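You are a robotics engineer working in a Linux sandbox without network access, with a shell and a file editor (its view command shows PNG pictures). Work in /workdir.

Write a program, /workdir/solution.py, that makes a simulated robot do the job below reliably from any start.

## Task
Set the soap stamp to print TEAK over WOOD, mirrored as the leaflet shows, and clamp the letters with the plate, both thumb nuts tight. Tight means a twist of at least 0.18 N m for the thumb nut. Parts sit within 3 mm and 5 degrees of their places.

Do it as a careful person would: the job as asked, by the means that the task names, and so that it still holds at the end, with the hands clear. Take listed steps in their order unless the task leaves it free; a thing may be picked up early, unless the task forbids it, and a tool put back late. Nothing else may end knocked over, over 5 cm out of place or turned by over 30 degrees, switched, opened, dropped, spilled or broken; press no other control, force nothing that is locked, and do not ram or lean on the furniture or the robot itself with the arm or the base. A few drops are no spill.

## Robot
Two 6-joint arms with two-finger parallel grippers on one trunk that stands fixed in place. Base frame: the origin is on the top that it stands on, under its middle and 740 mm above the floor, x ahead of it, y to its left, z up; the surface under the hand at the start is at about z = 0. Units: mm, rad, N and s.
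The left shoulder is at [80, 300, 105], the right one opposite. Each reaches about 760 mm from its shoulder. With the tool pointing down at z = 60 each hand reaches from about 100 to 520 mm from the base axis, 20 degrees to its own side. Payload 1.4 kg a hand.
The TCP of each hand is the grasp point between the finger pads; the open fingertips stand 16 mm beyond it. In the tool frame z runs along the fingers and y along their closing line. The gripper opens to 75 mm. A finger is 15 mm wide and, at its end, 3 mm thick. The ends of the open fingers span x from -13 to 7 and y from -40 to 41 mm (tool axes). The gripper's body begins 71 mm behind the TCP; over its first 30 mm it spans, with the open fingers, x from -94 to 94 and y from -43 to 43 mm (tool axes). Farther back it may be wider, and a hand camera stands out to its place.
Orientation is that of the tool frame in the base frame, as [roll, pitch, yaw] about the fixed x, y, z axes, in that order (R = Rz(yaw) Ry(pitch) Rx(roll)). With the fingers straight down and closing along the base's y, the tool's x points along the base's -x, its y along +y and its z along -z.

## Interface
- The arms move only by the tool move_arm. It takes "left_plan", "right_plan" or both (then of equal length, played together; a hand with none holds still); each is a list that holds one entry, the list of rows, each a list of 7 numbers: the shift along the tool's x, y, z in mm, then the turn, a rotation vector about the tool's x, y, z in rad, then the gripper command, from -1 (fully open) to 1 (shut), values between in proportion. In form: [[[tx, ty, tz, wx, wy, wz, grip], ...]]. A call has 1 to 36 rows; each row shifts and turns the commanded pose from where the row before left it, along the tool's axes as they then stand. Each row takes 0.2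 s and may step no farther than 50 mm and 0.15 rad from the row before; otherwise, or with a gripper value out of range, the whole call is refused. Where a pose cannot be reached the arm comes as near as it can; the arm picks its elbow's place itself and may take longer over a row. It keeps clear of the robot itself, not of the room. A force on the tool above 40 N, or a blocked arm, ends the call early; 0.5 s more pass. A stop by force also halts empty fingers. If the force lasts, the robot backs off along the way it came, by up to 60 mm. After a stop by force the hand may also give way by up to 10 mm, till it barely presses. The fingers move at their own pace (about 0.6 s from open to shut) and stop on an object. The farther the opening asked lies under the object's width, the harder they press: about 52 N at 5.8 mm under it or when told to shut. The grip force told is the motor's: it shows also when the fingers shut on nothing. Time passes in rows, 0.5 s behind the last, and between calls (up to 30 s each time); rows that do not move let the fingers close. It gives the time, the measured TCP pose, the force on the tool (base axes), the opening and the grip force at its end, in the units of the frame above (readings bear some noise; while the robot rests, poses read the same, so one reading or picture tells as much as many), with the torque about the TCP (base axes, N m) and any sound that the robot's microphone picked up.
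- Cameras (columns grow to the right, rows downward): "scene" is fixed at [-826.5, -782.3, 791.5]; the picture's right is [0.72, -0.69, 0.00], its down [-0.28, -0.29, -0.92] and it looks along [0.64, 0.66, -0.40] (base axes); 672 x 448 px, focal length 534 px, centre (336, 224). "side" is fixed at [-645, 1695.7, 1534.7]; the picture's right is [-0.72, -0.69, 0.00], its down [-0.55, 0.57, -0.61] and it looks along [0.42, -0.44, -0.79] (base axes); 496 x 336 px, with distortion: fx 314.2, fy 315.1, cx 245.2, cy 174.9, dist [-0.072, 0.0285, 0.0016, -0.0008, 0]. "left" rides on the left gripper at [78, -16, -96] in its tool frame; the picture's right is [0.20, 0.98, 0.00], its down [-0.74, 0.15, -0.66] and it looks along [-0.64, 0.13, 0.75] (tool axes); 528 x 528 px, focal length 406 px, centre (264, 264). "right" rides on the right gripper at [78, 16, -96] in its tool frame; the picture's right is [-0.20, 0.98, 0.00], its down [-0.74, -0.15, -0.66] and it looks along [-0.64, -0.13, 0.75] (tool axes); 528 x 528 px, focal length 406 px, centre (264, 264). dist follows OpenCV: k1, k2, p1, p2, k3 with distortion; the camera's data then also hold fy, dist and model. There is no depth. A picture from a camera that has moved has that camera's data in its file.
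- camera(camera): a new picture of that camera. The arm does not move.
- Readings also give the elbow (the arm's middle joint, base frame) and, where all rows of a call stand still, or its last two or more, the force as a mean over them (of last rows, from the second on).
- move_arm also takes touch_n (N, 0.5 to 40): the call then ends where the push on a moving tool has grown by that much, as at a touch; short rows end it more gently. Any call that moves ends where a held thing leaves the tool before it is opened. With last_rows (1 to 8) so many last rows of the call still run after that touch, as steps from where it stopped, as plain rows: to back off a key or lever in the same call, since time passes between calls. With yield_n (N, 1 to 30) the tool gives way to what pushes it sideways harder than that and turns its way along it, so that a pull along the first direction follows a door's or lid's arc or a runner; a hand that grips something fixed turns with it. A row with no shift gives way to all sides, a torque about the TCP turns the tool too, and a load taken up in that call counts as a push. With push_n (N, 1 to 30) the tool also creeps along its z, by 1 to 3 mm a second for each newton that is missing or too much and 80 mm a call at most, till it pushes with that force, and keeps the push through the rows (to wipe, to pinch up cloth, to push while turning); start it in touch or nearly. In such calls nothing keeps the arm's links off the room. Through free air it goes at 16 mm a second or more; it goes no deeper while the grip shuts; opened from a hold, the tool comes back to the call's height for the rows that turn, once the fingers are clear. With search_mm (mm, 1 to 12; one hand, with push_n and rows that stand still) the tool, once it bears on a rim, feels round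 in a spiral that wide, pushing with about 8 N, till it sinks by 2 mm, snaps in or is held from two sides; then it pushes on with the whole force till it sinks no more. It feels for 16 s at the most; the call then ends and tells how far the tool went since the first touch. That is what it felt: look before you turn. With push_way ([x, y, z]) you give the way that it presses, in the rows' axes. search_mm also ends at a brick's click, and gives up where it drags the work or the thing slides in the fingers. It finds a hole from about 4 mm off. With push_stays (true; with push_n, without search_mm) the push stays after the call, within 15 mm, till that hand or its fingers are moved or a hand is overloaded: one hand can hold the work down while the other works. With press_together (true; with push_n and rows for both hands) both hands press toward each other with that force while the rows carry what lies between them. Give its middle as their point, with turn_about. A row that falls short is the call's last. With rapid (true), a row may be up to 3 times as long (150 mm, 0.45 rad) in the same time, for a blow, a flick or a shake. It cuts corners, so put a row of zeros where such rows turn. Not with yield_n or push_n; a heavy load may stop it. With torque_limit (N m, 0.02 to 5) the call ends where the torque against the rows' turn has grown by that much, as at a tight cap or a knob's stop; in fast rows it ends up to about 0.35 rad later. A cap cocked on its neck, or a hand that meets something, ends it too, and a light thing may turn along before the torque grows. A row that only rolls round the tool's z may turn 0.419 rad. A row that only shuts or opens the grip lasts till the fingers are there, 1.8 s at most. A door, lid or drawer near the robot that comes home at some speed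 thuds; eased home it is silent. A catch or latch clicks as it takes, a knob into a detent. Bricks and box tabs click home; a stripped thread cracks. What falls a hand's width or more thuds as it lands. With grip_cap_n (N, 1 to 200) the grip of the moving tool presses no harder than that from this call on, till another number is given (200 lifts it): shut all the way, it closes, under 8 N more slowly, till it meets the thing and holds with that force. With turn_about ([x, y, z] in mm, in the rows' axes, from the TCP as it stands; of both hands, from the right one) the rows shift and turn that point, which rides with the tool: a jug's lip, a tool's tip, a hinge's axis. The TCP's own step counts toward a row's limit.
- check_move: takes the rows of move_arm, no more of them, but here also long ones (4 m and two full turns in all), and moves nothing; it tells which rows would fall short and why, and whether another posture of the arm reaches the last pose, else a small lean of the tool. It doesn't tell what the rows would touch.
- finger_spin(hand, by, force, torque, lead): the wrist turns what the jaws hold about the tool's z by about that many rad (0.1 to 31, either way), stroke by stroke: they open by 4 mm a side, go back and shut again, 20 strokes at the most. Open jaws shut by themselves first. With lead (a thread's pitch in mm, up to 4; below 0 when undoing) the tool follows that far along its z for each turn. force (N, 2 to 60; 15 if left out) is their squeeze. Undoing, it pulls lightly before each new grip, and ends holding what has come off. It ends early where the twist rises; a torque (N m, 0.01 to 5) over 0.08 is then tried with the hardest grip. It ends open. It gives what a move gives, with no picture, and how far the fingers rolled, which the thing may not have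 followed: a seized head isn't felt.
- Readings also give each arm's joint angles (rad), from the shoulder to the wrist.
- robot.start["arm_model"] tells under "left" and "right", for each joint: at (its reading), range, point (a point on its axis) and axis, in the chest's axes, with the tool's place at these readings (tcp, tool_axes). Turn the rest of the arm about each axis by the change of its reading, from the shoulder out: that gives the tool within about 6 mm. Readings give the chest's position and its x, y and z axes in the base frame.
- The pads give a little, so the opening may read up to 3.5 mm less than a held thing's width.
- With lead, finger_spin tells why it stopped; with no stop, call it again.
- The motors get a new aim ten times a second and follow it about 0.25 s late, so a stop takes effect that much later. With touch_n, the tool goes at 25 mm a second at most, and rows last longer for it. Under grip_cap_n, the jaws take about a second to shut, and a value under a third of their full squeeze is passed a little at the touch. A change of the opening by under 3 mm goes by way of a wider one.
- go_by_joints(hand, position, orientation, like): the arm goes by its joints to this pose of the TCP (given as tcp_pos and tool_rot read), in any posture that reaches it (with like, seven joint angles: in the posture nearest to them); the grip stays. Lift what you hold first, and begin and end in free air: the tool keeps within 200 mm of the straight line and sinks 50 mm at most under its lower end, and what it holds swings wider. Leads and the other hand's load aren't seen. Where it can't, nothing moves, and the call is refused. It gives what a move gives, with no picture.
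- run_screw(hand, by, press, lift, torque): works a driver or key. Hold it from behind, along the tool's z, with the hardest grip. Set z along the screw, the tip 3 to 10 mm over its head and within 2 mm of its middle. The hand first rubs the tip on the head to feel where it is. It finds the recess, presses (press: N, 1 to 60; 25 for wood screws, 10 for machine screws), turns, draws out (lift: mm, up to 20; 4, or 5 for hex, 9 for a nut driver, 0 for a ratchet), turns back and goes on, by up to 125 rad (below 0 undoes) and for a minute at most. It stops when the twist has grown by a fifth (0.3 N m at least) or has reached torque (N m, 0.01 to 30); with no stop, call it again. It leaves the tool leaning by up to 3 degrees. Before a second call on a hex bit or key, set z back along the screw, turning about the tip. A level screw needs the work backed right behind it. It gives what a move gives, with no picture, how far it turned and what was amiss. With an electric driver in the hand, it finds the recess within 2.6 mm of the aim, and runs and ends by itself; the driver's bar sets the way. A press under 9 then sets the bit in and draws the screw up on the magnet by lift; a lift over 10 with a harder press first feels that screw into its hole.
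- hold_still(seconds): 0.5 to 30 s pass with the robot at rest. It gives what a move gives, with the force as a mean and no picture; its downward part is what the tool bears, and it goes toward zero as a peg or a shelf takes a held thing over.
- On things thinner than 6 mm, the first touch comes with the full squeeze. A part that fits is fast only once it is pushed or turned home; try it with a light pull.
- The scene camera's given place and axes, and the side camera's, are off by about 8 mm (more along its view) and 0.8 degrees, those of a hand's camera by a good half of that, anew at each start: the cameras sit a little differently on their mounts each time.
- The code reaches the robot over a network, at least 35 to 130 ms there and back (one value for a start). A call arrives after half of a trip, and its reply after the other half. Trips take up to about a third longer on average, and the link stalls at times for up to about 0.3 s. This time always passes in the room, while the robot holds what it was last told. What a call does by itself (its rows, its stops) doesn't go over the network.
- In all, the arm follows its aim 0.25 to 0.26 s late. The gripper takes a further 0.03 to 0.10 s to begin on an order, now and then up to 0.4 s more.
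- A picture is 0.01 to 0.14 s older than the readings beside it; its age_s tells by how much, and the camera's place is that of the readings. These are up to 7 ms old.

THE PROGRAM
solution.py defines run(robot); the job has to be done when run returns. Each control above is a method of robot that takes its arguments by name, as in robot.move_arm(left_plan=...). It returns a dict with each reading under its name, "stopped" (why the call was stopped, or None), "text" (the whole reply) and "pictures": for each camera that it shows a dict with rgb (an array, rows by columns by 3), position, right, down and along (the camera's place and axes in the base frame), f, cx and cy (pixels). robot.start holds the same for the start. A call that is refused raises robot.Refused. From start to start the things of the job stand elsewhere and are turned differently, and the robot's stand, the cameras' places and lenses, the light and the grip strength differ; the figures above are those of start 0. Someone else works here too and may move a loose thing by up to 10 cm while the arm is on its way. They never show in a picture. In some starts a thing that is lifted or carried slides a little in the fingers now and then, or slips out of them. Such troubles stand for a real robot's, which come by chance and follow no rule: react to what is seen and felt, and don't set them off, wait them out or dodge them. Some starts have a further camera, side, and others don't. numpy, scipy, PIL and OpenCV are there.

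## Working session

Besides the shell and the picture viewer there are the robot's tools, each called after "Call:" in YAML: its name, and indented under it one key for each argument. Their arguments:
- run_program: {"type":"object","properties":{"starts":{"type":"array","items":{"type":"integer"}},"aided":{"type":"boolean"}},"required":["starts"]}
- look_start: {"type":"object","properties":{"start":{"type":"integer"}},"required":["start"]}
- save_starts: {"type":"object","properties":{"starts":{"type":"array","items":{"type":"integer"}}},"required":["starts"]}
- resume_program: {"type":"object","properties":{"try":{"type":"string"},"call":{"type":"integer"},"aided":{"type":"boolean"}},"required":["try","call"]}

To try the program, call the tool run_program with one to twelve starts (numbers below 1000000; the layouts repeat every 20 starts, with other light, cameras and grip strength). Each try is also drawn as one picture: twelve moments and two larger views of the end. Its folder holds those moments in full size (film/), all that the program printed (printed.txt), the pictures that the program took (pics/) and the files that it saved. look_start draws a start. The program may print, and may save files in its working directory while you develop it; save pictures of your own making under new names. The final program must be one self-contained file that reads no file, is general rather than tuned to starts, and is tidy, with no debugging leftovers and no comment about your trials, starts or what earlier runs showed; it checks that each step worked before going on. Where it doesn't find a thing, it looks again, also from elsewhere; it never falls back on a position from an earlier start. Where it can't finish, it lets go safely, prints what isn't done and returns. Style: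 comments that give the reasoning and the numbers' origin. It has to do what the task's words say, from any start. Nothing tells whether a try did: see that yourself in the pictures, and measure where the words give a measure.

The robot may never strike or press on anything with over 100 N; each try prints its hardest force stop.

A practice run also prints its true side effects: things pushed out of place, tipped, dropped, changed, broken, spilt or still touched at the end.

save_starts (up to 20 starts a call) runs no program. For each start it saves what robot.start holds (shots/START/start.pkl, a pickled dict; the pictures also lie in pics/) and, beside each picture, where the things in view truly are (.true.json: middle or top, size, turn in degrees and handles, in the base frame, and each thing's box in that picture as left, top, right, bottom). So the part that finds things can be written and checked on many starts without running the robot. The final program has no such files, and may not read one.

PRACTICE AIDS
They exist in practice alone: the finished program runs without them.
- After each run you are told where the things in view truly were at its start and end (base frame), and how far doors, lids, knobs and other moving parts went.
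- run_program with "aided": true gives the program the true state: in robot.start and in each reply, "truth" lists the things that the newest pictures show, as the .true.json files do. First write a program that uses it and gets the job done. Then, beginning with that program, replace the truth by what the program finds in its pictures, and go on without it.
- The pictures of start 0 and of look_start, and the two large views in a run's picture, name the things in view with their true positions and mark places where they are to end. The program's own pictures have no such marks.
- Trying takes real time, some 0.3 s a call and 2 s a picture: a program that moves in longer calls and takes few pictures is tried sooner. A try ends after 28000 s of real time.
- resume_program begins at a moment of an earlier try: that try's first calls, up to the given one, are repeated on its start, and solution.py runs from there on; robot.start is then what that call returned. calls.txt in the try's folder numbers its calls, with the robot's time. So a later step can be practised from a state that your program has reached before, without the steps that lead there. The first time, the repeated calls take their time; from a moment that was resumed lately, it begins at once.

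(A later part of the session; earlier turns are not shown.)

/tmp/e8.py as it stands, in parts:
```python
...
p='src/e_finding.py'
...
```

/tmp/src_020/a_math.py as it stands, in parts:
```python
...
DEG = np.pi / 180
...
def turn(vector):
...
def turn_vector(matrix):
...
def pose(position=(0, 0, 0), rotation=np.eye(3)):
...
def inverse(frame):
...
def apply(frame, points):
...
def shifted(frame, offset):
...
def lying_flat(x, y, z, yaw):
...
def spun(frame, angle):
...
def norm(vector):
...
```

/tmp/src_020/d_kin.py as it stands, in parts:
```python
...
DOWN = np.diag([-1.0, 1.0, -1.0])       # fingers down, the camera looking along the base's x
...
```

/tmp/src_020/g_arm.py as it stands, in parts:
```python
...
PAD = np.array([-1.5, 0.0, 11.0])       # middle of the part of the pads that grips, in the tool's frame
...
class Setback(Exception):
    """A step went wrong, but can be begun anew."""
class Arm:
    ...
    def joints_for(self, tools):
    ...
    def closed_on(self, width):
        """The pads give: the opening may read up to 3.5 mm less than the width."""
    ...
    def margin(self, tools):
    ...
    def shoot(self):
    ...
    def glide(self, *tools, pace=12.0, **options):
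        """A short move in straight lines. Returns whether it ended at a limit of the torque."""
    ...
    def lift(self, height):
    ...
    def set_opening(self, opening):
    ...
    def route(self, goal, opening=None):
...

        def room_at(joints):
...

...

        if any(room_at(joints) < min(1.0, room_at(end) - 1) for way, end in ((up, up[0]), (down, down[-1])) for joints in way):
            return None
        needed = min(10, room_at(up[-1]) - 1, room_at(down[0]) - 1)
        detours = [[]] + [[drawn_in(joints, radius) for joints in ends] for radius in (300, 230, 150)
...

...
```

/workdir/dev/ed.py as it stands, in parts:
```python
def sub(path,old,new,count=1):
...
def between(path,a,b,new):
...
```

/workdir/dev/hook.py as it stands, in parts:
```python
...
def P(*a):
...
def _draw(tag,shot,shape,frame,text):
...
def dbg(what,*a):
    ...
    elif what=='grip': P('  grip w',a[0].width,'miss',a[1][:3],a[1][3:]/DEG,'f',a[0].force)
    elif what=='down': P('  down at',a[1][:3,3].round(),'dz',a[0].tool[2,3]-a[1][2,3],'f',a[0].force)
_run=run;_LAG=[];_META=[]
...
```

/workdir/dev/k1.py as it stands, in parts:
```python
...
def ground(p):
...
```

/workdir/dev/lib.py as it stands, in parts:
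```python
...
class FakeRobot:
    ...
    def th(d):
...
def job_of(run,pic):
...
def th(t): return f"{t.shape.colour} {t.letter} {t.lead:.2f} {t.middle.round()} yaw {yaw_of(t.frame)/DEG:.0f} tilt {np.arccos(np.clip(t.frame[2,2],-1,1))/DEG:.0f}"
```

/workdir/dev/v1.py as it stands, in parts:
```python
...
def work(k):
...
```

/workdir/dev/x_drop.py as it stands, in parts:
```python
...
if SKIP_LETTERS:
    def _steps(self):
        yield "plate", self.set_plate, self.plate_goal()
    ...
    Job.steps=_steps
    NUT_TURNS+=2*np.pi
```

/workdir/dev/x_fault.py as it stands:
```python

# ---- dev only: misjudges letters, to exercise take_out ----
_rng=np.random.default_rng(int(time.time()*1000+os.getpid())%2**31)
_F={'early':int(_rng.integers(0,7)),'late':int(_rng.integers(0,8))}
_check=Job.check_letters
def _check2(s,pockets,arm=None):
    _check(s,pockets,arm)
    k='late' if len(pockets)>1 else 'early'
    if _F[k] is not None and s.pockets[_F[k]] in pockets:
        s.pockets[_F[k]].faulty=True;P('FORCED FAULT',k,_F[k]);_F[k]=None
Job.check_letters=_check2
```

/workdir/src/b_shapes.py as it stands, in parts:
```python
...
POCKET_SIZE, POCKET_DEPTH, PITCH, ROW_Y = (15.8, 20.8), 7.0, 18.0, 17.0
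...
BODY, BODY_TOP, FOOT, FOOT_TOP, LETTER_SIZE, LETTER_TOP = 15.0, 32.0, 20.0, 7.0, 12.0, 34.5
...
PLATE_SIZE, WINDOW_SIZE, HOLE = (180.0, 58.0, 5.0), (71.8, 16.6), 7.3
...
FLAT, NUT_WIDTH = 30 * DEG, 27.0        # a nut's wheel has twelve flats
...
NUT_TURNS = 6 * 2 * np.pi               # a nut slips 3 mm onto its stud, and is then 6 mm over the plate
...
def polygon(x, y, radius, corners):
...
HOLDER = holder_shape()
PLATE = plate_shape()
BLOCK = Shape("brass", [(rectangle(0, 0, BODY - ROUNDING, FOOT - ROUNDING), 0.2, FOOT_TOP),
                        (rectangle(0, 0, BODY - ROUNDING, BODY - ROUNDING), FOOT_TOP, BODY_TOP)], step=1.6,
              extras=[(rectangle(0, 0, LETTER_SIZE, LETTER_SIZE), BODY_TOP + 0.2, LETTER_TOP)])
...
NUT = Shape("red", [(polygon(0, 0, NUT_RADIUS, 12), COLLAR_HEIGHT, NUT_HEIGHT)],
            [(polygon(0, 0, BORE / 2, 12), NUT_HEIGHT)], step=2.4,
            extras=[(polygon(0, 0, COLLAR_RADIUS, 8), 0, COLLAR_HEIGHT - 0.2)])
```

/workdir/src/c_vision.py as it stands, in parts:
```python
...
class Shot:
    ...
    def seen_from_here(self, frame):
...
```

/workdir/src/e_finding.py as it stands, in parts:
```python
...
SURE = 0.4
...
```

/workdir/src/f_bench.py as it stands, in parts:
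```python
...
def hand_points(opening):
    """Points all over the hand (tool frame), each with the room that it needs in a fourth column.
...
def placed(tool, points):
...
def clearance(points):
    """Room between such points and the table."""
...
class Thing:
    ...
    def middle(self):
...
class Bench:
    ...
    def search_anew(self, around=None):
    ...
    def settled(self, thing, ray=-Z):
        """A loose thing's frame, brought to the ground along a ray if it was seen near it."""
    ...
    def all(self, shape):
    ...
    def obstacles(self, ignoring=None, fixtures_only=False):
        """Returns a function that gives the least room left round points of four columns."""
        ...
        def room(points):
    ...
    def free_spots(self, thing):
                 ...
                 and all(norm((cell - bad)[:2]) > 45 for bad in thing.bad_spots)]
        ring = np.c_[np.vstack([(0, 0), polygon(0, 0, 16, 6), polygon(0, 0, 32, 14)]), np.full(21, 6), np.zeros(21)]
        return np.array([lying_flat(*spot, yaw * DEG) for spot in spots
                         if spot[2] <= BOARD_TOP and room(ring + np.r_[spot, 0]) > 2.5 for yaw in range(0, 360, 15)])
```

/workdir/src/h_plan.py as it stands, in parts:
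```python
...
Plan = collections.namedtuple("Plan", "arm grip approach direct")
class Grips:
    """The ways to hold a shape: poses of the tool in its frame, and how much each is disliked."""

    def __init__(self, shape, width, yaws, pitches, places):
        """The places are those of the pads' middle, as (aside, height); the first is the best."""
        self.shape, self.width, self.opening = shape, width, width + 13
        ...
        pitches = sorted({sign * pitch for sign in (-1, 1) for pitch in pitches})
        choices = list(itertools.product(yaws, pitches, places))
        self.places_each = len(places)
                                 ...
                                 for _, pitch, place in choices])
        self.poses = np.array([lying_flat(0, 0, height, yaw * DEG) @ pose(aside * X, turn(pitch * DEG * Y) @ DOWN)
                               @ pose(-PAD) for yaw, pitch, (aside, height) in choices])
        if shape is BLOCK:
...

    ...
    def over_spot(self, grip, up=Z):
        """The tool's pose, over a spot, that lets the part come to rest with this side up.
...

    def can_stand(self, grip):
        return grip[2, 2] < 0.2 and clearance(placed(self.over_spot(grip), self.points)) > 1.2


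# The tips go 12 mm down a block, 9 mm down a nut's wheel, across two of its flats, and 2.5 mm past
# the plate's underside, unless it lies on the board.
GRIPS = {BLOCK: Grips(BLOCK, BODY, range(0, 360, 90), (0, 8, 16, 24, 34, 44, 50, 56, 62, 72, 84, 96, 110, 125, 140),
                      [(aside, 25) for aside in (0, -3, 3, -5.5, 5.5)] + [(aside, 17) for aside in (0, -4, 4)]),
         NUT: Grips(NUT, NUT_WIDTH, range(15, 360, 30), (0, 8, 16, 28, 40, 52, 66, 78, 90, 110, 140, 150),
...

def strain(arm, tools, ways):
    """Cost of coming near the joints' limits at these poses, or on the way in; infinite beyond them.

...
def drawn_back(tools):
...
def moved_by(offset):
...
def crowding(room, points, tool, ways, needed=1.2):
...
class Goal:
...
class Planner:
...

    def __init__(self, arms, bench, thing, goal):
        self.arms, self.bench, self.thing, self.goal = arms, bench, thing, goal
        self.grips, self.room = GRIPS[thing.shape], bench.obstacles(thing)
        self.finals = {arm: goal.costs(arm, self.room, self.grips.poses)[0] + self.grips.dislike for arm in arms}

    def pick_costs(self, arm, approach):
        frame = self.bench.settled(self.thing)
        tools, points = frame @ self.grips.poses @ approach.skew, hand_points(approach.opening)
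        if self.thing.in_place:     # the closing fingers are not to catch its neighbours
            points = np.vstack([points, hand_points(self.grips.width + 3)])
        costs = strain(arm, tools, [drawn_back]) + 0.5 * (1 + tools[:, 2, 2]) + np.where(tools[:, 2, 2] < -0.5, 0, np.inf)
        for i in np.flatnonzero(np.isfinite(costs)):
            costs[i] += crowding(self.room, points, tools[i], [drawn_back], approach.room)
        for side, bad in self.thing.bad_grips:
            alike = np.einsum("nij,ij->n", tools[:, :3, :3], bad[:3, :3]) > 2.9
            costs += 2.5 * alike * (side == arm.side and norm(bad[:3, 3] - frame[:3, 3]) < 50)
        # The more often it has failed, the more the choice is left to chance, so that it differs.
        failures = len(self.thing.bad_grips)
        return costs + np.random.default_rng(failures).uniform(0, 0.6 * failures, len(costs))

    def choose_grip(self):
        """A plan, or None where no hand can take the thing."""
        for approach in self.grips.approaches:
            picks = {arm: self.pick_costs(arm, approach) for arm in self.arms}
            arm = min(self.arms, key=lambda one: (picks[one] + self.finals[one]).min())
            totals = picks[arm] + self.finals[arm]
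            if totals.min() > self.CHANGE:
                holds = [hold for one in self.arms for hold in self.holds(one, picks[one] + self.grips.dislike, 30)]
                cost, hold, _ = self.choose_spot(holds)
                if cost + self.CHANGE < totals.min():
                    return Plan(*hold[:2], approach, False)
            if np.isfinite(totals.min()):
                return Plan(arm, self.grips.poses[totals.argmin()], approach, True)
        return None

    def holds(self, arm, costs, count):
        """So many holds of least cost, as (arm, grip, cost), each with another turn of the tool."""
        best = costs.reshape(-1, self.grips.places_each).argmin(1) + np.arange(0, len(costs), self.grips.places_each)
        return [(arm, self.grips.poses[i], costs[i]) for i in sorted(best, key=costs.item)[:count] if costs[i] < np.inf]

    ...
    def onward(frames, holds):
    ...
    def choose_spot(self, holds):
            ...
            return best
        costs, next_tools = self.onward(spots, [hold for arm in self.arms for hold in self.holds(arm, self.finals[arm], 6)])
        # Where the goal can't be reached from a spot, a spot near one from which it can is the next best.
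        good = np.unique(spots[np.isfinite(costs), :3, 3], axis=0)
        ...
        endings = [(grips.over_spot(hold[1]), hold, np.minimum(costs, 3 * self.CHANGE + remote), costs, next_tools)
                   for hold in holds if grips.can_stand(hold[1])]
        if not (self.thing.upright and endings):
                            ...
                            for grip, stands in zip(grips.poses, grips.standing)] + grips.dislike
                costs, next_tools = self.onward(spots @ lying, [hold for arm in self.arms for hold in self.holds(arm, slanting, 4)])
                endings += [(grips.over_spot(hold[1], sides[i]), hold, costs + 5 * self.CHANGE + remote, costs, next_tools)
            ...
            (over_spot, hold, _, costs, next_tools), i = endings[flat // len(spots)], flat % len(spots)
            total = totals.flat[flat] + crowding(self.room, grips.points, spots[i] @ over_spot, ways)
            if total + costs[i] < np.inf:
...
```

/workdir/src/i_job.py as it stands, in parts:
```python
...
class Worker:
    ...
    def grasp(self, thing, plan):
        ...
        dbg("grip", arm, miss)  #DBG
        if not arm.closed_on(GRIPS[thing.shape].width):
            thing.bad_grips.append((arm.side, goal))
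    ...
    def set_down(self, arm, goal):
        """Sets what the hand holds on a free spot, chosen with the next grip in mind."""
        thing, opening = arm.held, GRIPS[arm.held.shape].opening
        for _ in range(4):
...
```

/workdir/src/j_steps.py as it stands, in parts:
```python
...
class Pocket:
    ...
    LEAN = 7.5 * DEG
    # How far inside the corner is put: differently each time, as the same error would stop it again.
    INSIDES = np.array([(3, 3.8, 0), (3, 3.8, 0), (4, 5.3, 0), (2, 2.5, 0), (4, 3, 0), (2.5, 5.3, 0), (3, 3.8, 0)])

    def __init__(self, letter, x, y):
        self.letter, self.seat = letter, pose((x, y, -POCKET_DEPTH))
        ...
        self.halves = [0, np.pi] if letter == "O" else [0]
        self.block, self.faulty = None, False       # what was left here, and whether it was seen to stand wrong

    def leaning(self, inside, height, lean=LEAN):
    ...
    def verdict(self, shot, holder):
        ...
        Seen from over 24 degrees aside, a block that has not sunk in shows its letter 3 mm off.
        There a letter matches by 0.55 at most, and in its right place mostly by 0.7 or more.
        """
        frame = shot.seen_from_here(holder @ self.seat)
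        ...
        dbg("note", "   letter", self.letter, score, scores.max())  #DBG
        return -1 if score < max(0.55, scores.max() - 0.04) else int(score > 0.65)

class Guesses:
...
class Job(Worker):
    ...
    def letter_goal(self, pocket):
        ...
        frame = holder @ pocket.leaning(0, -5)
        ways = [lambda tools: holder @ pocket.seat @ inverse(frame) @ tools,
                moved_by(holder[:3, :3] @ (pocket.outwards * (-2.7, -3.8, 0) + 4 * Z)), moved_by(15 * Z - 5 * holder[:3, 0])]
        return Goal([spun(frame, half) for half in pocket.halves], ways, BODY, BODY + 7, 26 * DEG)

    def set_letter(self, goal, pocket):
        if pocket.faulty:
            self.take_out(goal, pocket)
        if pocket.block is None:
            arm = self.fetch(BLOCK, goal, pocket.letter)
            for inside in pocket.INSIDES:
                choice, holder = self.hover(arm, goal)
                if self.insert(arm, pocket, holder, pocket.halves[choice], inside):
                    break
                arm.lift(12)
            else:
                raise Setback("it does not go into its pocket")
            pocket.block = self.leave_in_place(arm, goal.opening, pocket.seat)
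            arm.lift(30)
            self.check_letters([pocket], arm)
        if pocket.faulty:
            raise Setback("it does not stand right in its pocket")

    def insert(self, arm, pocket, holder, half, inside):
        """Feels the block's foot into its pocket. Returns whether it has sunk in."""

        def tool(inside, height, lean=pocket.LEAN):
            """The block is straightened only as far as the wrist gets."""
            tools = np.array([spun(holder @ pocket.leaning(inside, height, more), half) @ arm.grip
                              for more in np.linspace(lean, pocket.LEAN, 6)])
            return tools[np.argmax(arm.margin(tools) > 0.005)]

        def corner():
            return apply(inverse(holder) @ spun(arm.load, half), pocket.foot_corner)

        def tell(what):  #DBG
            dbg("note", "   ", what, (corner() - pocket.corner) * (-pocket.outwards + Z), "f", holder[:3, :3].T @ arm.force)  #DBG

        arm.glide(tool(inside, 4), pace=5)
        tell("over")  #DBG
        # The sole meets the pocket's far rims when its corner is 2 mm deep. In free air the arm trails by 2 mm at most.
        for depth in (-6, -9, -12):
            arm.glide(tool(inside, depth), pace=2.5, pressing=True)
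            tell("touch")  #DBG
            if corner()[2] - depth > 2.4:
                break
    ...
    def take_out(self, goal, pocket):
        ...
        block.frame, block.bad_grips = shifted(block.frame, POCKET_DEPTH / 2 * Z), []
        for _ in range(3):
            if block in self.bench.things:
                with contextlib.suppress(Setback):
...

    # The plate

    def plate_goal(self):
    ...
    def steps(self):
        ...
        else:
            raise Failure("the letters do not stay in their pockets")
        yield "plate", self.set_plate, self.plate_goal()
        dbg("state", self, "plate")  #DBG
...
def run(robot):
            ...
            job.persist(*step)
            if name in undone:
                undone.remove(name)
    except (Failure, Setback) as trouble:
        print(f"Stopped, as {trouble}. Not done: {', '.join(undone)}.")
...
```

```bash
cd /workdir; cp -r src /tmp/src_024; cat > /tmp/e1.py <<'E'
exec(open('/workdir/dev/ed.py').read())
J='/workdir/src/j_steps.py'
between(J,"    # How far inside the corner is put","    def __init__(self, letter",'''    # Places of the lowest corner count inwards from the pocket's corner. The next letter stands
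    # 3.5 mm off, and the holder's top goes on for 8.6 mm beside the row.
    INSIDE, BESIDE = np.array([3, 3.8, 0]), np.array([0, -4.5, 0])
    # Each try takes the pocket to lie a little elsewhere, as the same error would stop it again.
    SHIFTS = np.array([(0, 0, 0), (1.5, 1.5, 0), (3.5, 3.5, 0), (-2, -2, 0), (3, 0, 0), (0, 3, 0), (0, 0, 0)])

''')
sub(J,'''        self.block, self.faulty = None, False       # what was left here, and whether it was seen to stand wrong
''','''        self.block = None       # what was left here
''')
sub(J,'''        There a letter matches by 0.55 at most, and in its right place mostly by 0.7 or more.
''','''        There a letter matches by 0.4 at most, and in its right place mostly by 0.6 or more. At
        such a slant a letter with fewer strokes may match better by 0.2.
''')
sub(J,"        return -1 if score < max(0.55, scores.max() - 0.04) else int(score > 0.65)",
      "        return -1 if score < max(0.45, scores.max() - 0.22) else int(score > max(0.6, scores.max() - 0.1))")
between(J,"        ways = [lambda tools: holder @ pocket.seat","        return Goal([spun(frame, half)",'''        ways = [lambda tools: holder @ pocket.seat @ inverse(frame) @ tools,
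                *(moved_by(holder[:3, :3] @ (4 * Z - place * pocket.outwards)) for place in (pocket.INSIDE, pocket.BESIDE)),
                moved_by(15 * Z - 5 * holder[:3, 0])]
''')
between(J,"    def set_letter(self","    # The plate\n",'''    def set_letter(self, goal, pocket):
        self.take_out(goal, pocket)
        arm = self.fetch(BLOCK, goal, pocket.letter)
        for shift in pocket.SHIFTS:
            choice, holder = self.hover(arm, goal)
            if self.insert(arm, pocket, holder, pocket.halves[choice], shift):
                break
            arm.lift(12)
        else:
            raise Setback("it does not go into its pocket")
        pocket.block = self.leave_in_place(arm, goal.opening, pocket.seat)
        arm.lift(30)
        if self.misplaced([pocket], arm):
            raise Setback("it does not stand right in its pocket")

    @staticmethod
    def insert(arm, pocket, holder, half, shift):
        """Feels the block's foot into its pocket. Returns whether it has sunk in."""

        def tool(inside, height, lean=pocket.LEAN):
            """The block is straightened only as far as the wrist gets."""
            tools = np.array([spun(holder @ pocket.leaning(inside, height, more), half) @ arm.grip
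                              for more in np.linspace(lean, pocket.LEAN, 6)])
            return tools[np.argmax(arm.margin(tools) > 0.005)]

        def corner():
            """How far inside the lowest corner is, and how high."""
            return (apply(inverse(holder) @ spun(arm.load, half), pocket.foot_corner) - pocket.corner) * (Z - pocket.outwards)

        def tell(what):  #DBG
            dbg("note", "   ", what, corner(), "f", holder[:3, :3].T @ arm.force)  #DBG

        arm.glide(tool(pocket.BESIDE, 5), pace=5)
        tell("over")  #DBG
        for depth in np.arange(1, -12, -2.5):
            top = corner()[2]
            if top > 9:
                raise Setback("something is in its way")
            arm.glide(tool(pocket.BESIDE, depth), pace=2.5, pressing=True)
            tell("top")  #DBG
            if top - corner()[2] < 1:
                break
        # Pressed so, the top reads 1.5 mm low. The rest is mostly the picture's error along its line of sight.
        top, sight = corner()[2], apply(inverse(holder) @ arm.tool, inverse(arm.hand)[:3, 3]) - pocket.corner
        holder = holder @ pose(top * Z + 0.7 * (top + 1.5) * (sight / sight[2] - Z) - shift * pocket.outwards)
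        # The sole meets the pocket's far rims when its corner is 2 mm deep. In free air the arm trails by 2 mm at most.
        arm.glide(tool(corner(), 3.5), tool(pocket.INSIDE, 3.5), pace=3, pressing=True)
        arm.glide(tool(pocket.INSIDE, -4.6), pace=2.5, pressing=True)
        tell("touch")  #DBG
        level = corner()[2]
        for beyond in (3.5, 5.5):
            # Pressed hard while it slides, the block would turn in the fingers, or stick short of the corner.
            arm.glide(tool(pocket.INSIDE / 2, level - 0.2), tool(-beyond, level - 1.2), pace=1.5, pressing=True)
            tell("slid")  #DBG
            if arm.force[2] > 1:
                level += min(0.4 * arm.force[2], 1.5)       # the arm gives by 0.6 mm for each newton
                arm.glide(tool(-beyond, level - 1.2), pace=1, pressing=True)
                tell("eased")  #DBG
            arm.glide(tool(0.5 - beyond, level - 4), tool(2.5 - beyond, -POCKET_DEPTH - 4, pocket.LEAN / 3),
                      pace=1.5, pressing=True)
            tell("down")  #DBG
            # Held up by a rim, the corner reads 4 mm deep at most.
            if corner()[2] < -5.3:
                # Left leaning it could jam. The pocket's middle is 0.4 mm inside, and the arm trails.
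                arm.glide(tool(corner() + 0.8, corner()[2] - 2.5, 0), pace=1.5, pressing=True)
                tell("straight")  #DBG
                return True
            dbg("stuck", arm, holder)  #DBG
            arm.glide(tool(pocket.INSIDE / 2, level + 0.5), pace=2, pressing=True)
        return False

    def misplaced(self, pockets, arm=None):
        """The pockets against whose letter two more pictures speak than for it. One more for it settles it too."""
        tally = dict.fromkeys(pockets, 0)
        for pocket in pockets:
            views = self.views_of_holder(apply(pocket.seat, BODY_TOP * Z), arm)
            while -2 < tally[pocket] < 1 and (view := next(views, None)):
                for other in pockets:
                    tally[other] += other.verdict(*view) if tally[other] < 1 else 0
        return [pocket for pocket in pockets if tally[pocket] <= -2]

    def take_out(self, goal, pocket):
        """Sets aside what was left in a pocket, to be read anew. Among the others it can't be made
        out, so it is taken where it was left, at a height between the pocket's floor and its rim."""
        block, pocket.block = pocket.block, None
        if block is None:
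            return
        block.frame, block.bad_grips = shifted(block.frame, POCKET_DEPTH / 2 * Z), []
        for _ in range(3):
            if block in self.bench.things:
                with contextlib.suppress(Setback):
                    plan = self.plan_for(block, goal)
                    plan.arm.set_opening(plan.approach.opening)
                    self.go(plan.arm, drawn_back(block.frame @ plan.grip @ plan.approach.skew))
                    self.grasp(block, plan)
        if block in self.bench.things:      # it has fallen over
            self.bench.things.remove(block)
            self.bench.search_anew(block.middle)
        block.in_place = False
        block.votes *= 0.9 * SURE / max(block.lead, SURE)
        for arm in self.arms:
            self.empty(arm, goal)

''')
between(J,"        for _ in range(3):\n            for pocket in self.pockets:",'''        else:
            raise Failure("the letters do not''','''        to_set = self.pockets
        for _ in range(3):
            for pocket in to_set:
                yield f"letter {pocket.letter}", self.set_letter, self.letter_goal(pocket), pocket
            dbg("state", self, "letters")  #DBG
            wrong = self.misplaced(self.pockets)
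            if not wrong:
                break
            # A block can't lean in between two others, so the later ones come out too.
            to_set = self.pockets[self.pockets.index(wrong[0]):]
            for pocket in to_set[::-1]:
                yield None, self.take_out, self.letter_goal(pocket), pocket
''')
sub(J,'''            if name in undone:
                undone.remove(name)
''','''            if name in undone:
                undone.remove(name)
''')
G='/workdir/src/g_arm.py'
sub(G,'''        if any(room_at(joints) < min(1.0, room_at(end) - 1) for way, end in ((up, up[0]), (down, down[-1])) for joints in way):
            return None
''','''        if min(map(room_at, down)) < min(1.0, room_at(down[-1]) - 1):
            return None
''')
F='/workdir/src/f_bench.py'
sub(F,'''        ring = np.c_[np.vstack([(0, 0), polygon(0, 0, 16, 6), polygon(0, 0, 32, 14)]), np.full(21, 6), np.zeros(21)]
''','''        disc = np.vstack([(0, 0), polygon(0, 0, 16, 6), polygon(0, 0, 32, 14)])
        ring = np.array([(x, y, z, 0) for x, y in disc for z in (6, 14)])
''')
E
python3 /tmp/e1.py; sed -n '/def steps/,$p' src/j_steps.py
```

```text
    def steps(self):
        """Yields what is to be done next, as its name, method, goal and further arguments."""
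        to_set = self.pockets
        for _ in range(3):
            for pocket in to_set:
                yield f"letter {pocket.letter}", self.set_letter, self.letter_goal(pocket), pocket
            dbg("state", self, "letters")  #DBG
            wrong = self.misplaced(self.pockets)
            if not wrong:
                break
            # A block can't lean in between two others, so the later ones come out too.
            to_set = self.pockets[self.pockets.index(wrong[0]):]
            for pocket in to_set[::-1]:
                yield None, self.take_out, self.letter_goal(pocket), pocket
        else:
            raise Failure("the letters do not stay in their pockets")
        yield "plate", self.set_plate, self.plate_goal()
        dbg("state", self, "plate")  #DBG
        for side in (-1, 1):
            yield "thumb nut", self.set_nut, self.nut_goal(side), side


def run(robot):
    job = Job(robot)
    undone = [f"letter {letter}" for letter, _, _ in SLOTS] + ["plate", "thumb nut", "thumb nut"]
    try:
        job.survey()
        dbg("state", job, "survey")  #DBG
        for name, *step in job.steps():
            job.persist(*step)
            if name in undone:
                undone.remove(name)
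    except (Failure, Setback) as trouble:
        print(f"Stopped, as {trouble}. Not done: {', '.join(undone)}.")
    job.withdraw()
```

```bash
cd /workdir; cat > /tmp/e2.py <<'E'
exec(open('/workdir/dev/ed.py').read())
J='/workdir/src/j_steps.py';H='/workdir/src/h_plan.py';I='/workdir/src/i_job.py'
between(J,"    def set_letter(self","    @staticmethod\n    def insert",'''    def set_letter(self, goal, pocket):
        arm = None
        if pocket.block is None:
            arm = self.fetch(BLOCK, goal, pocket.letter)
            for shift in pocket.SHIFTS:
                choice, holder = self.hover(arm, goal)
                if self.insert(arm, pocket, holder, pocket.halves[choice], shift):
                    break
                arm.lift(12)
            else:
                raise Setback("it does not go into its pocket")
            pocket.block = self.leave_in_place(arm, goal.opening, pocket.seat)
            arm.lift(30)
        if self.misplaced([pocket], arm):
            self.take_out(goal, pocket)
            raise Setback("it does not stand right in its pocket")

''')
between(J,"    def steps(self)",None,'''    def work(self):
        self.survey()
        dbg("state", self, "survey")  #DBG
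        to_set = self.pockets
        for _ in range(3):
            for pocket in to_set:
                self.persist(self.set_letter, self.letter_goal(pocket), pocket)
            dbg("state", self, "letters")  #DBG
            wrong = self.misplaced(self.pockets)
            if not wrong:
                break
            # A block can't lean in between two others, so the later ones come out too.
            to_set = self.pockets[self.pockets.index(wrong[0]):]
            for pocket in to_set[::-1]:
                self.persist(self.take_out, self.letter_goal(pocket), pocket)
        else:
            raise Failure("the letters do not stay in their pockets")
        self.persist(self.set_plate, self.plate_goal())
        dbg("state", self, "plate")  #DBG
        for side in (-1, 1):
            self.persist(self.set_nut, self.nut_goal(side), side)

    def undone(self):
        in_place = [thing.shape for thing in self.bench.things if thing.in_place]
        return ([f"letter {pocket.letter}" for pocket in self.pockets if pocket.block is None]
                + ["plate"] * (PLATE not in in_place) + ["thumb nut"] * (2 - in_place.count(NUT)))


def run(robot):
    job = Job(robot)
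    try:
        job.work()
    except (Failure, Setback) as trouble:
        print(f"Not done: {', '.join(job.undone())}. The first of these failed, as {trouble}.")
    job.withdraw()
''')
sub(H,'''    def __init__(self, shape, width, yaws, pitches, places):
        """The places are those of the pads' middle, as (aside, height); the first is the best."""''',
'''    def __init__(self, shape, width, frames, pitches, places):
        """The fingers come down in one of the frames, closing along its y and pitched about that.

        The places are those of the pads' middle, as (aside, height); the first is the best.
        """''')
sub(H,"itertools.product(yaws, pitches, places)","itertools.product(frames, pitches, places)")
sub(H,'''np.array([lying_flat(0, 0, height, yaw * DEG) @ pose(aside * X, turn(pitch * DEG * Y) @ DOWN)
                               @ pose(-PAD) for yaw, pitch, (aside, height) in choices])''',
'''np.array([frame @ pose((aside, 0, height), turn(pitch * DEG * Y) @ DOWN) @ pose(-PAD)
                               for frame, pitch, (aside, height) in choices])''')
between(H,"# The tips go 12 mm down a block","def strain(",'''def spins(step, first=0):
    return [spun(pose(), yaw * DEG) for yaw in range(first, 360, step)]


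# The tips go 12 mm down a block, 9 mm down a nut's wheel, across two of its flats, and 2.5 mm past
# the plate's underside, unless it lies on the board.
GRIPS = {BLOCK: Grips(BLOCK, BODY, spins(90), (0, 8, 16, 24, 34, 44, 50, 56, 62, 72, 84, 96, 110, 125, 140),
                      [(aside, 25) for aside in (0, -3, 3, -5.5, 5.5)] + [(aside, 17) for aside in (0, -4, 4)]),
         NUT: Grips(NUT, NUT_WIDTH, spins(30, 15), (0, 8, 16, 28, 40, 52, 66, 78, 90, 110, 140, 150),
                    [(1.5, 12), (0, 6)]),
         PLATE: Grips(PLATE, PLATE_SIZE[1], spins(180), (0, 8, 16), [(0, 2.5), (-8, 2.5), (8, 2.5), (0, 6.5)])}
# A block that has fallen along a wall is taken by its ends, and laid where there is room.
ENDWISE = Grips(BLOCK, LETTER_TOP, [side @ pose(LETTER_TOP / 2 * Z, turn(np.pi / 2 * X)) @ half
                                    for side in spins(90) for half in spins(180)],
                (0, 8, 16, 24, 34, 44, 54), [(0, 0), (0, 3), (-4, 1), (4, 1)])


def kind_of_grip(shape, grip):
    return ENDWISE if shape is BLOCK and abs(grip[2, 1]) > 0.9 else GRIPS[shape]


''')
between(H,"    def __init__(self, arms, bench, thing, goal):","    @staticmethod\n    def onward",'''    def __init__(self, arms, bench, thing, goal):
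        self.arms, self.bench, self.thing, self.goal = arms, bench, thing, goal
        self.grips, self.room = GRIPS[thing.shape], bench.obstacles(thing)
        self.finals = {arm: goal.costs(arm, self.room, self.grips.poses)[0] + self.grips.dislike for arm in arms}

    def pick_costs(self, arm, grips, approach):
        frame = self.bench.settled(self.thing)
        tools, points = frame @ grips.poses @ approach.skew, hand_points(approach.opening)
        if self.thing.in_place:     # the closing fingers are not to catch its neighbours
            points = np.vstack([points, hand_points(grips.width + 3)])
        costs = strain(arm, tools, [drawn_back]) + 0.5 * (1 + tools[:, 2, 2]) + np.where(tools[:, 2, 2] < -0.5, 0, np.inf)
        for i in np.flatnonzero(np.isfinite(costs)):
            costs[i] += crowding(self.room, points, tools[i], [drawn_back], approach.room)
        for side, bad in self.thing.bad_grips:
            alike = np.einsum("nij,ij->n", tools[:, :3, :3], bad[:3, :3]) > 2.9
            costs += 2.5 * alike * (side == arm.side and norm(bad[:3, 3] - frame[:3, 3]) < 50)
        # The more often it has failed, the more the choice is left to chance, so that it differs.
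        failures = len(self.thing.bad_grips)
        return costs + np.random.default_rng(failures).uniform(0, 0.6 * failures, len(costs))

    def choose_grip(self):
        """A plan, or None where no hand can take the thing."""
        kinds = [self.grips] + [ENDWISE] * (self.thing.shape is BLOCK)
        # Any kind of grip is better than brushing the ground.
        for grips, approach in sorted(((grips, approach) for grips in kinds for approach in grips.approaches),
                                      key=lambda choice: -choice[1].room):
            picks = {arm: self.pick_costs(arm, grips, approach) for arm in self.arms}
            totals = {arm: picks[arm] + (np.inf if grips is ENDWISE else self.finals[arm]) for arm in self.arms}
            arm = min(self.arms, key=lambda one: totals[one].min())
            if totals[arm].min() > self.CHANGE:
                cost, hold, _ = self.choose_spot([hold for one in self.arms
                                                  for hold in grips.best_holds(one, picks[one] + grips.dislike, 30)])
                if cost + self.CHANGE < totals[arm].min():
                    return Plan(*hold[:2], approach, False)
            if np.isfinite(totals[arm].min()):
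                return Plan(arm, grips.poses[totals[arm].argmin()], approach, True)
        return None

''')
sub(H,'''    def can_stand(self, grip):
        return grip[2, 2] < 0.2 and clearance(placed(self.over_spot(grip), self.points)) > 1.2
''','''    def can_stand(self, grip):
        return grip[2, 2] < 0.2 and clearance(placed(self.over_spot(grip), self.points)) > 1.2

    def best_holds(self, arm, costs, count):
        """So many holds of least cost, as (arm, grip, cost), each with another turn of the tool."""
        best = costs.reshape(-1, self.places_each).argmin(1) + np.arange(0, len(costs), self.places_each)
        return [(arm, self.poses[i], costs[i]) for i in sorted(best, key=costs.item)[:count] if costs[i] < np.inf]
''')
sub(H,'''        costs, next_tools = self.onward(spots, [hold for arm in self.arms for hold in self.holds(arm, self.finals[arm], 6)])
''','''        held = kind_of_grip(self.thing.shape, holds[0][1])
        costs, next_tools = self.onward(spots, [hold for arm in self.arms for hold in grips.best_holds(arm, self.finals[arm], 6)])
''')
sub(H,"for hold in holds if grips.can_stand(hold[1])]","for hold in holds if held.can_stand(hold[1])]")
sub(H,"[hold for arm in self.arms for hold in self.holds(arm, slanting, 4)])","[hold for arm in self.arms for hold in grips.best_holds(arm, slanting, 4)])")
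sub(H,"crowding(self.room, grips.points, spots[i] @ over_spot, ways)","crowding(self.room, held.points, spots[i] @ over_spot, ways)")
sub(I,"if not arm.closed_on(GRIPS[thing.shape].width):","if not arm.closed_on(kind_of_grip(thing.shape, plan.grip).width):")
sub(I,"thing, opening = arm.held, GRIPS[arm.held.shape].opening","thing, opening = arm.held, kind_of_grip(arm.held.shape, arm.grip).opening")
# dev
D='/workdir/dev/hook.py'
sub(D,"    elif what=='down':","""    elif what=='stuck':
        arm,holder=a;shot=arm.shoot();_draw('stuck',shot,HOLDER,shot.seen_from_here(holder),'')
    elif what=='down':""")
X='/workdir/dev/x_drop.py'
between(X,"    def _steps(self):","    NUT_TURNS+=",'''    def _work(self):
        self.survey();self.persist(self.set_plate, self.plate_goal())
        for side in (-1, 1): self.persist(self.set_nut, self.nut_goal(side), side)
    Job.work=_work
''')
open('/workdir/dev/x_fault.py','w').write('''
# ---- dev only: misjudges letters, to exercise take_out ----
_rng=np.random.default_rng(int(time.time()*1000+os.getpid())%2**31)
_F={'early':None,'late':int(_rng.integers(4,8))}
_check=Job.misplaced
def _check2(s,pockets,arm=None):
    r=_check(s,pockets,arm)
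    k='late' if len(pockets)>1 else 'early'
    if _F[k] is not None and s.pockets[_F[k]] in pockets:
        r=[s.pockets[_F[k]]];P('FORCED FAULT',k,_F[k]);_F[k]=None
    return r
Job.misplaced=_check2
''')
E
python3 /tmp/e2.py; ./build.sh dev; cat dev/p1.py; cat dev/lib.py; W=220 dev/lg.sh 024_start138 | tail -30
```

```text
built 1.2 s
def dbg(*a):pass
exec(open('/workdir/dev/lib.py').read())
def sim(s,seed,flip):
    j=true_job(s,seed,flip);b=j.bench;out=[]
    for a in j.arms: a.reading=a.aim=forward(a.side,a.joints_for(a.facing(-40,170,160)))
    def carry(t,goal,final,name):
        txt=name+('' if t.upright else '~')+':'
        for k in range(5):
            pl=Planner(j.arms,b,t,goal);p=pl.choose_grip()
            if p is None: txt+='NONE(%d,%d)'%tuple(t.middle[:2]);break
            a,g,d=p.arm,p.grip,p.direct;txt+=a.side[0]+('*' if p.approach.opening!=pl.grips.opening else '')
            if a.route(drawn_back(t.frame@g@p.approach.skew),p.approach.opening) is None: txt+='!way'
            if d: break
            c=pl.choose_spot([(a,g,0.)])
            if c[2] is None: txt+='NOSPOT';break
            t.frame=c[2]@inverse(g)
            if t.frame[2,2]>.5: t.frame=lying_flat(*t.frame[:2,3],b.ground_at(t.middle),yaw_of(t.frame))
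        else: txt+='LOOP'
        t.frame=b.holder@final;t.in_place=True;out.append(txt)
    for p in j.pockets:
        ts=[t for t in b.loose(BLOCK) if t.letter==p.letter]
        if ts: carry(ts[0],j.letter_goal(p),p.seat,p.letter)
        else: out.append(p.letter+'?')
    carry(b.loose(PLATE)[0],j.plate_goal(),pose(Z),'P')
    for side in(-1,1):
        if b.loose(NUT): carry(b.loose(NUT)[0],j.nut_goal(side),pose((side*STUD_X,0,6)),'n')
    return ' '.join(out)
seed=int(sys.argv[1])
for s in ([int(x) for x in sys.argv[2].split(',')] if len(sys.argv)>2 else range(20)):
    t=time.time();print(s,sim(s,seed*100+s,seed%2),'%.0fs'%(time.time()-t),flush=True)
import glob,pickle,time,sys
for _f in sorted(glob.glob('/workdir/src/[a-z]_*.py')): exec(compile(open(_f).read(),_f,'exec'))
np.set_printoptions(precision=2,suppress=True,linewidth=170)
def big(shot,k=2): return cv2.resize(np.clip(shot.rgb[:,:,::-1],0,255).astype('u1'),None,fx=k,fy=k,interpolation=cv2.INTER_CUBIC)
def overlay(im,shot,shape,frame,k=2,view=None,r=14):
    m=match_edges(shot,shape,frame,shot.open_view() if view is None else view,2,True)
    if m is None: return im
    u=shot.project(frame,m[0]);res=((m[1]-u)*m[2]).sum(1)
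    for p,e in zip(u,res): cv2.circle(im,tuple(np.round(((p+.5)*k-.5)*16).astype(int)),r,(0,255,0) if abs(e)<.9 else (0,0,255),-1,cv2.LINE_AA,4)
    return im
def cropat(im,u,h,k): return cv2.getRectSubPix(im,(h*k,h*k),(float((u[0]+.5)*k),float((u[1]+.5)*k)))[::-1,::-1].copy()
def mont(ims,cols,path='/workdir/pics/m.png'):
    h,w=ims[0].shape[:2];M=np.zeros((-(-len(ims)//cols)*h,cols*w,3),'u1')
    for k,i in enumerate(ims): M[k//cols*h:k//cols*h+h,k%cols*w:k%cols*w+w]=i if i.ndim==3 else i[...,None]
    cv2.imwrite(path,M)
def label(im,t): cv2.putText(im,t,(2,12),0,.4,(0,255,255),1);return im
import json
from PIL import Image
def load_run(run):
    LAG,META=pickle.load(open(f'/workdir/runs/{run}/meta.pkl','rb'))
    for m in META: m['run']=run
    return META
def load_shot(m,final=None):
    P=sorted([p for p in glob.glob(f"/workdir/runs/{m['run']}/pics/*.png") if not p.split('/')[-1].startswith('000')],key=lambda p:int(p.split('/')[-1].split('_')[0]))
    f=P[m['pic']-1];c=json.load(open(f[:-3]+'json'));c['rgb']=np.array(Image.open(f).convert('RGB'))
    k=final or m
    s=Shot(c,m['side'],m['opening'],k['white']);s.hand=k['hand'];s.camera=m['camera'];s.joints=backward(s.side,s.reading@inverse(MOUNT[s.side]));return s
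class FakeRobot:
    class Refused(Exception): pass
    def __init__(s): s.start=pickle.load(open('/workdir/shots/0/start.pkl','rb'))
_SH={'brass':BLOCK,'red':NUT,'steel':PLATE}
def job_at(m):
    "A Job as it stood at a picture of a run (errors as usual unless a state is given)"
    j=Job(FakeRobot());j.bench.set_holder(m['holder'])
    for c,f,l,ip in m['things']:
        t=Thing(_SH[c],f);t.in_place=ip;j.bench.things.append(t)
        if l: t.votes[LETTERS.index(l),0]=3
    a=[a for a in j.arms if a.side==m['side']][0];a.hand=m['hand'];a.width=m['opening']
    a.reading=a.aim=forward(a.side,a.joints_for(m['camera']@m['hand']))
    return j,a
def load_state(path):
    S=pickle.load(open(path,'rb'));j=Job(FakeRobot())
    def th(d):
        t=Thing(_SH[d['shape']],d['frame']);t.__dict__.update({**d,'shape':t.shape});return t
    j.bench.__dict__.update({**S['bench'],'things':[th(d) for d in S['bench']['things']]});j.bench.set_holder(j.bench.holder)
    for a,d in zip(j.arms,S['arms']):
        s=Shot.__new__(Shot);s.__dict__.update(d['open_shot']);a.__dict__.update({**d,'open_shot':s,'held':d['held'] and th(d['held'])})
    return j,S['truth']
def true_layout(s):
    tr=[]
    for c in ('scene','side','left','right'):
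        try: t=json.load(open(f'/workdir/shots/{s}/pics/000_{c}.true.json'))
        except FileNotFoundError: continue
        for x in (t if isinstance(t,list) else t['things']):
            if not any(y['name']==x['name'] and y['centre']==x['centre'] for y in tr): tr.append(x)
    return tr
def true_job(s,seed=None,flip=0):
    tr=true_layout(s);j=Job(FakeRobot());h=[t for t in tr if t['name']=='type holder'][0]
    j.bench.set_holder(lying_flat(*h['centre'][:2],HOLDER_TOP,h['yaw']*DEG));rng=np.random.default_rng(seed)
    for a in j.arms:
        if seed is not None: a.errors=USUAL_ERRORS+ERROR_SPREADS*rng.normal(size=18)*np.r_[[.8]*6,[.5]*12]
        a.open_shot=Shot(j.robot.start['pictures'][a.side],a.side,75,np.ones(3))
    for t in tr:
        n=t['name'];sh=BLOCK if 'block' in n else NUT if 'nut' in n else PLATE if 'plate' in n else None
        if sh is None: continue
        R=turn(t['yaw']*DEG*Z)@turn((1-2*flip)*t['tilt']*DEG*(Y if t['tilt']==90 else X))
        f=pose(np.array(t['centre'])-R@sh.middle,R)
        low=apply(f,sh.corners)[:,2].min();f[2,3]+=(t['foot_top_z'][0] if t['tilt']<5 else max(t['foot_top_z'][0],j.bench.ground_at(f[:3,3]) if sh is BLOCK else 0))-low
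        th=Thing(sh,f);th.worth=.004
        if sh is BLOCK: th.votes[LETTERS.index(n[7].upper()),0]=3
        j.bench.things.append(th)
    j.bench.search_anew();return j

def job_of(run,pic):
    "Job as at a picture, with the calibration of the survey"
    j,truth=load_state(f'/workdir/runs/{run}/state_survey.pkl');m=[m for m in load_run(run) if m['pic']==pic][0]
    j.bench.things=[]
    for c,f,l,ip in m['things']:
        t=Thing(_SH[c],f);t.in_place=ip;t.worth=.004;j.bench.things.append(t)
        if l: t.votes[LETTERS.index(l),0]=3
    a=[a for a in j.arms if a.side==m['side']][0];a.width=m['opening'];a.reading=a.aim=forward(a.side,a.joints_for(m['camera']@m['hand']))
    if m['held']: a.held=Thing(_SH[m['held']],a.tool@inverse(m['grip']));a.grip=a.first_grip=m['grip']
    return j,a,m
def th(t): return f"{t.shape.colour} {t.letter} {t.lead:.2f} {t.middle.round()} yaw {yaw_of(t.frame)/DEG:.0f} tilt {np.arccos(np.clip(t.frame[2,2],-1,1))/DEG:.0f}"
[c157 p52 t362]   take A 0.05 w4.4 [-0.41  2.84  1.15] [ 5.47  0.99 -1.17] | true  e  d=[0.4 1.2 0.6] yaw 168.0 tilt 96
[c159 p53 t365]   take E 0.29 w4.3 [ 0.1  -3.33  3.13] [-5.13 -0.77  3.1 ] | true  e  d=[ 0.  -0.8  1.2] yaw 168.0 tilt 96
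[c159 p53 t365] SETBACK there is no room for the fingers
[c159 p53 t365] PLAN brass E 0.29 w4.3 [531. 285.  12.] yaw 167 tilt 96 | true  e  d=[ 0.  -0.8  1.2] yaw 168.0 tilt 96
[c159 p53 t365]      left relay 23.0 -2.5 [0. 0. 0.] grip [ -0.  -12.2   9.5] z [0.   0.82 0.57] joints [  -7.   29.   97.   38.   55. -109.] cpu 69
[c161 p54 t378]   take E 0.29 w3.6 [ 0.86  2.8  -2.54] [ 0.02 -0.14  0.52] | true  e  d=[ 1.   1.9 -1.3] yaw 168.0 tilt 96
[c163 p55 t380]   take E 0.29 w3.9 [ 0.71  1.73 -2.08] [-0.44  1.54 -0.22] | true  e  d=[ 0.2  1.5 -0.8] yaw 168.0 tilt 96
[c164 p55 t382]   grip w 23.2 miss [-0.46 -4.32  1.68] [ 0.99 -0.18 -0.45] f [1.8 0.3 1.8]
[c166 p55 t384] SETBACK the fingers did not close on it
[c166 p55 t384] PLAN brass E 0.29 w3.9 [532. 287.  10.] yaw 165 tilt 97 | true  e  d=[-3.8  1.5  1.2] yaw 161.0 tilt 97
[c166 p55 t384]      left relay 23.0 -2.5 [0. 0. 0.] grip [ -0.  -14.8  14.4] z [0.   0.99 0.1 ] joints [  6.  23. 107.  23.  88. -96.] cpu 74
[c168 p56 t391]   take E 0.29 w3.7 [-4.98  3.26 -0.52] [  3.41   7.96 -27.05] | true  e  d=[-0.3  1.7  1.2] yaw 161.0 tilt 97
[c168 p56 t391] SETBACK it lies otherwise than it seemed to
[c168 p56 t391] PLAN brass E 0.29 w3.7 [535. 287.  10.] yaw 161 tilt 96 | true  e  d=[-0.3  1.7  1.2] yaw 161.0 tilt 97
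[c171 p57 t399] SETBACK no hand can take it
[c171 p57 t399] PLAN brass E 0.29 w3.0 [536. 287.  10.] yaw 161 tilt 96 | true  e  d=[0.4 1.3 1. ] yaw 161.0 tilt 97
[c173 p58 t411] SETBACK no hand can take it
[c173 p58 t411] PLAN brass E 0.29 w3.3 [535. 286.  10.] yaw 160 tilt 96 | true  e  d=[-0.1  0.7  0.8] yaw 161.0 tilt 97
[c175 p59 t420] SETBACK no hand can take it
[c175 p59 t420] PLAN brass E 0.29 w3.1 [536. 284.   9.] yaw 160 tilt 96 | true  e  d=[ 0.4 -1.1  0.3] yaw 161.0 tilt 97
[c177 p60 t428] SETBACK no hand can take it
[c177 p60 t428] PLAN brass E 0.28 w2.3 [537. 284.  10.] yaw 161 tilt 96 | true  e  d=[ 1.8 -1.   1. ] yaw 161.0 tilt 97
[c179 p61 t436] SETBACK no hand can take it
[c179 p61 t436] PLAN brass E 0.28 w4.0 [537. 286.   8.] yaw 161 tilt 96 | true  e  d=[ 1.4  1.1 -0.7] yaw 161.0 tilt 97
[c181 p62 t446] SETBACK no hand can take it
[c181 p62 t446] PLAN brass E 0.28 w3.9 [536. 286.  10.] yaw 159 tilt 96 | true  e  d=[0.4 0.8 1.1] yaw 161.0 tilt 97
[c183 p63 t455] SETBACK no hand can take it
[c183 p63 t455] PLAN brass E 0.28 w4.3 [537. 286.   9.] yaw 160 tilt 96 | true  e  d=[ 1.2  0.7 -0.3] yaw 161.0 tilt 97
[c185 p64 t464] SETBACK no hand can take it
[c186 p64 t470] END real 817 cpu 112
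```

```bash
cd /workdir; cat > /tmp/t11.py <<'E'
def dbg(*a):pass
exec(open('/workdir/dev/lib.py').read())
for pic in (52,54,56,60,64):
    j,a,m=job_of('024_start138',pic)
    t=min(j.bench.all(BLOCK),key=lambda t:norm(t.middle[:2]-(536,286)))
    goal=j.letter_goal(j.pockets[1]);t0=time.time()
    pl=Planner(j.arms,j.bench,t,goal);p=pl.choose_grip()
    print(pic,th(t),apply(inverse(j.bench.holder),t.middle),j.bench.holder[:3,:3].T@t.frame[:3,2],'%.1fs'%(time.time()-t0))
    if p:
        T=t.frame@p.grip@p.approach.skew
        print('   ',p.arm.side,p.direct,p.approach.opening,p.approach.room,(turn_vector(p.approach.skew)/DEG).round(),'z',T[:3,2],'y',T[:3,1],(p.arm.joints_for(T)/DEG).round())
        c=pl.choose_spot([(p.arm,p.grip,0.)]);print('   spot',c[0],None if c[2] is None else (c[2]@inverse(p.grip))[:3].round(2).tolist())
E
python3 /tmp/t11.py
```

```text
52 brass K 3.00 [533. 288.  11.] yaw 167 tilt 92 [-224.17  131.22  -13.58] [ 0.98 -0.2  -0.03] 4.5s
    left False 50.5 1.2 [15.  0.  0.] z [ 0.35 -0.32 -0.88] y [ 0.32  0.92 -0.21] [ -5.  38.  79.  45.  70. -16.]
   spot 18.17102099470183 [[-0.5, 0.09, -0.86, 334.95], [0.87, 0.05, -0.5, 248.63], [0.0, -1.0, -0.1, 19.35]]
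54 brass E 3.00 [531. 285.  12.] yaw 167 tilt 96 [-221.24  130.    -11.98] [ 0.98 -0.15 -0.1 ] 4.6s
    left False 50.5 1.2 [15.  0.  0.] z [ 0.42 -0.24 -0.87] y [ 0.29  0.95 -0.13] [ -3.  34.  86.  37.  75. -12.]
   spot 18.967051044385887 [[-0.5, 0.09, -0.86, 334.95], [0.87, 0.05, -0.5, 248.63], [0.0, -1.0, -0.1, 19.35]]
56 brass E 3.00 [532. 287.  10.] yaw 165 tilt 97 [-223.54  130.21  -13.96] [ 0.98 -0.17 -0.12] 4.0s
    left False 50.5 1.2 [15.  0.  0.] z [ 0.42 -0.23 -0.88] y [ 0.3   0.95 -0.11] [ -3.  34.  85.  37.  76. -14.]
   spot 18.967051044385887 [[-0.5, 0.09, -0.86, 334.95], [0.87, 0.05, -0.5, 248.63], [0.0, -1.0, -0.1, 19.35]]
60 brass E 3.00 [536. 284.   9.] yaw 160 tilt 96 [-220.91  134.43  -14.9 ] [ 0.94 -0.32 -0.1 ] 5.9s
64 brass E 3.00 [537. 286.   9.] yaw 160 tilt 96 [-222.65  135.24  -15.53] [ 0.94 -0.33 -0.1 ] 5.5s
```

```bash
cd /workdir; (python3 dev/p1.py 1 0,1,2,3,8,9,10,11 > /tmp/p1a.txt 2>&1 &) ; python3 dev/p1.py 2 14,15,16,17,18,19,4,5; sleep 5; cat /tmp/p1a.txt
```

```text
14 T:r E:rr A:r K:ll W:lr O~:rrr O:l D:rr P:r n:l n:r 11s
15 T:r E:ll A:r K:l W:lr O:r O:l D:r P:r n:l n~:rr 5s
16 T:r E:l A:r K:l W~:rr O:r O:l D:r P:r n:l n:r 4s
17 T:rl E? A:l K:l W:l O:r O:l D:rl P:l n:l n:r 4s
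18 T~:rll E:l A:l K:l W:l O:r O:l D:r P:l n:l n:r 4s
19 T:r E:ll A:l K:l W~:lrr O:r O:l D:l P:l n:l n:r 7s
4 T:rl E:l A:rl K:l W:l O:l O:r D:r P:l n:l n:l 4s
5 T:r E:ll A:rl K:l W:l O:r O:r D:r P:r n:l n:r 4s
0 T:r E~:rrl A:rl K:l W:r O:r O:l D? P:r n:l n:r 6s
1 T:rl E:l A:rl K:l W:l O:r*l O:l D:rl P:l n:l n:r 6s
2 T:r E~:lrl A:r K:ll W:l O:r O:r D:r P:r n:l n:r 5s
3 T:r E:l A:r K:l W:l O:r O~:rr D:r P:r n:rl n:r 4s
8 T:l E:ll A:rl K:ll W:l*r O:r O:r D:r P:r n:l n~:rr 8s
9 T? E:l A:rl K:ll W:l O:lr O? D:r P:r n:l n:r 5s
10 T:r E? A:r K:l W:r O:rr O:lr D:r P:r n:r 3s
11 T:rl E:l A:rl K:l W? O:r O:ll D:l P:l n:l n:l 4s
```

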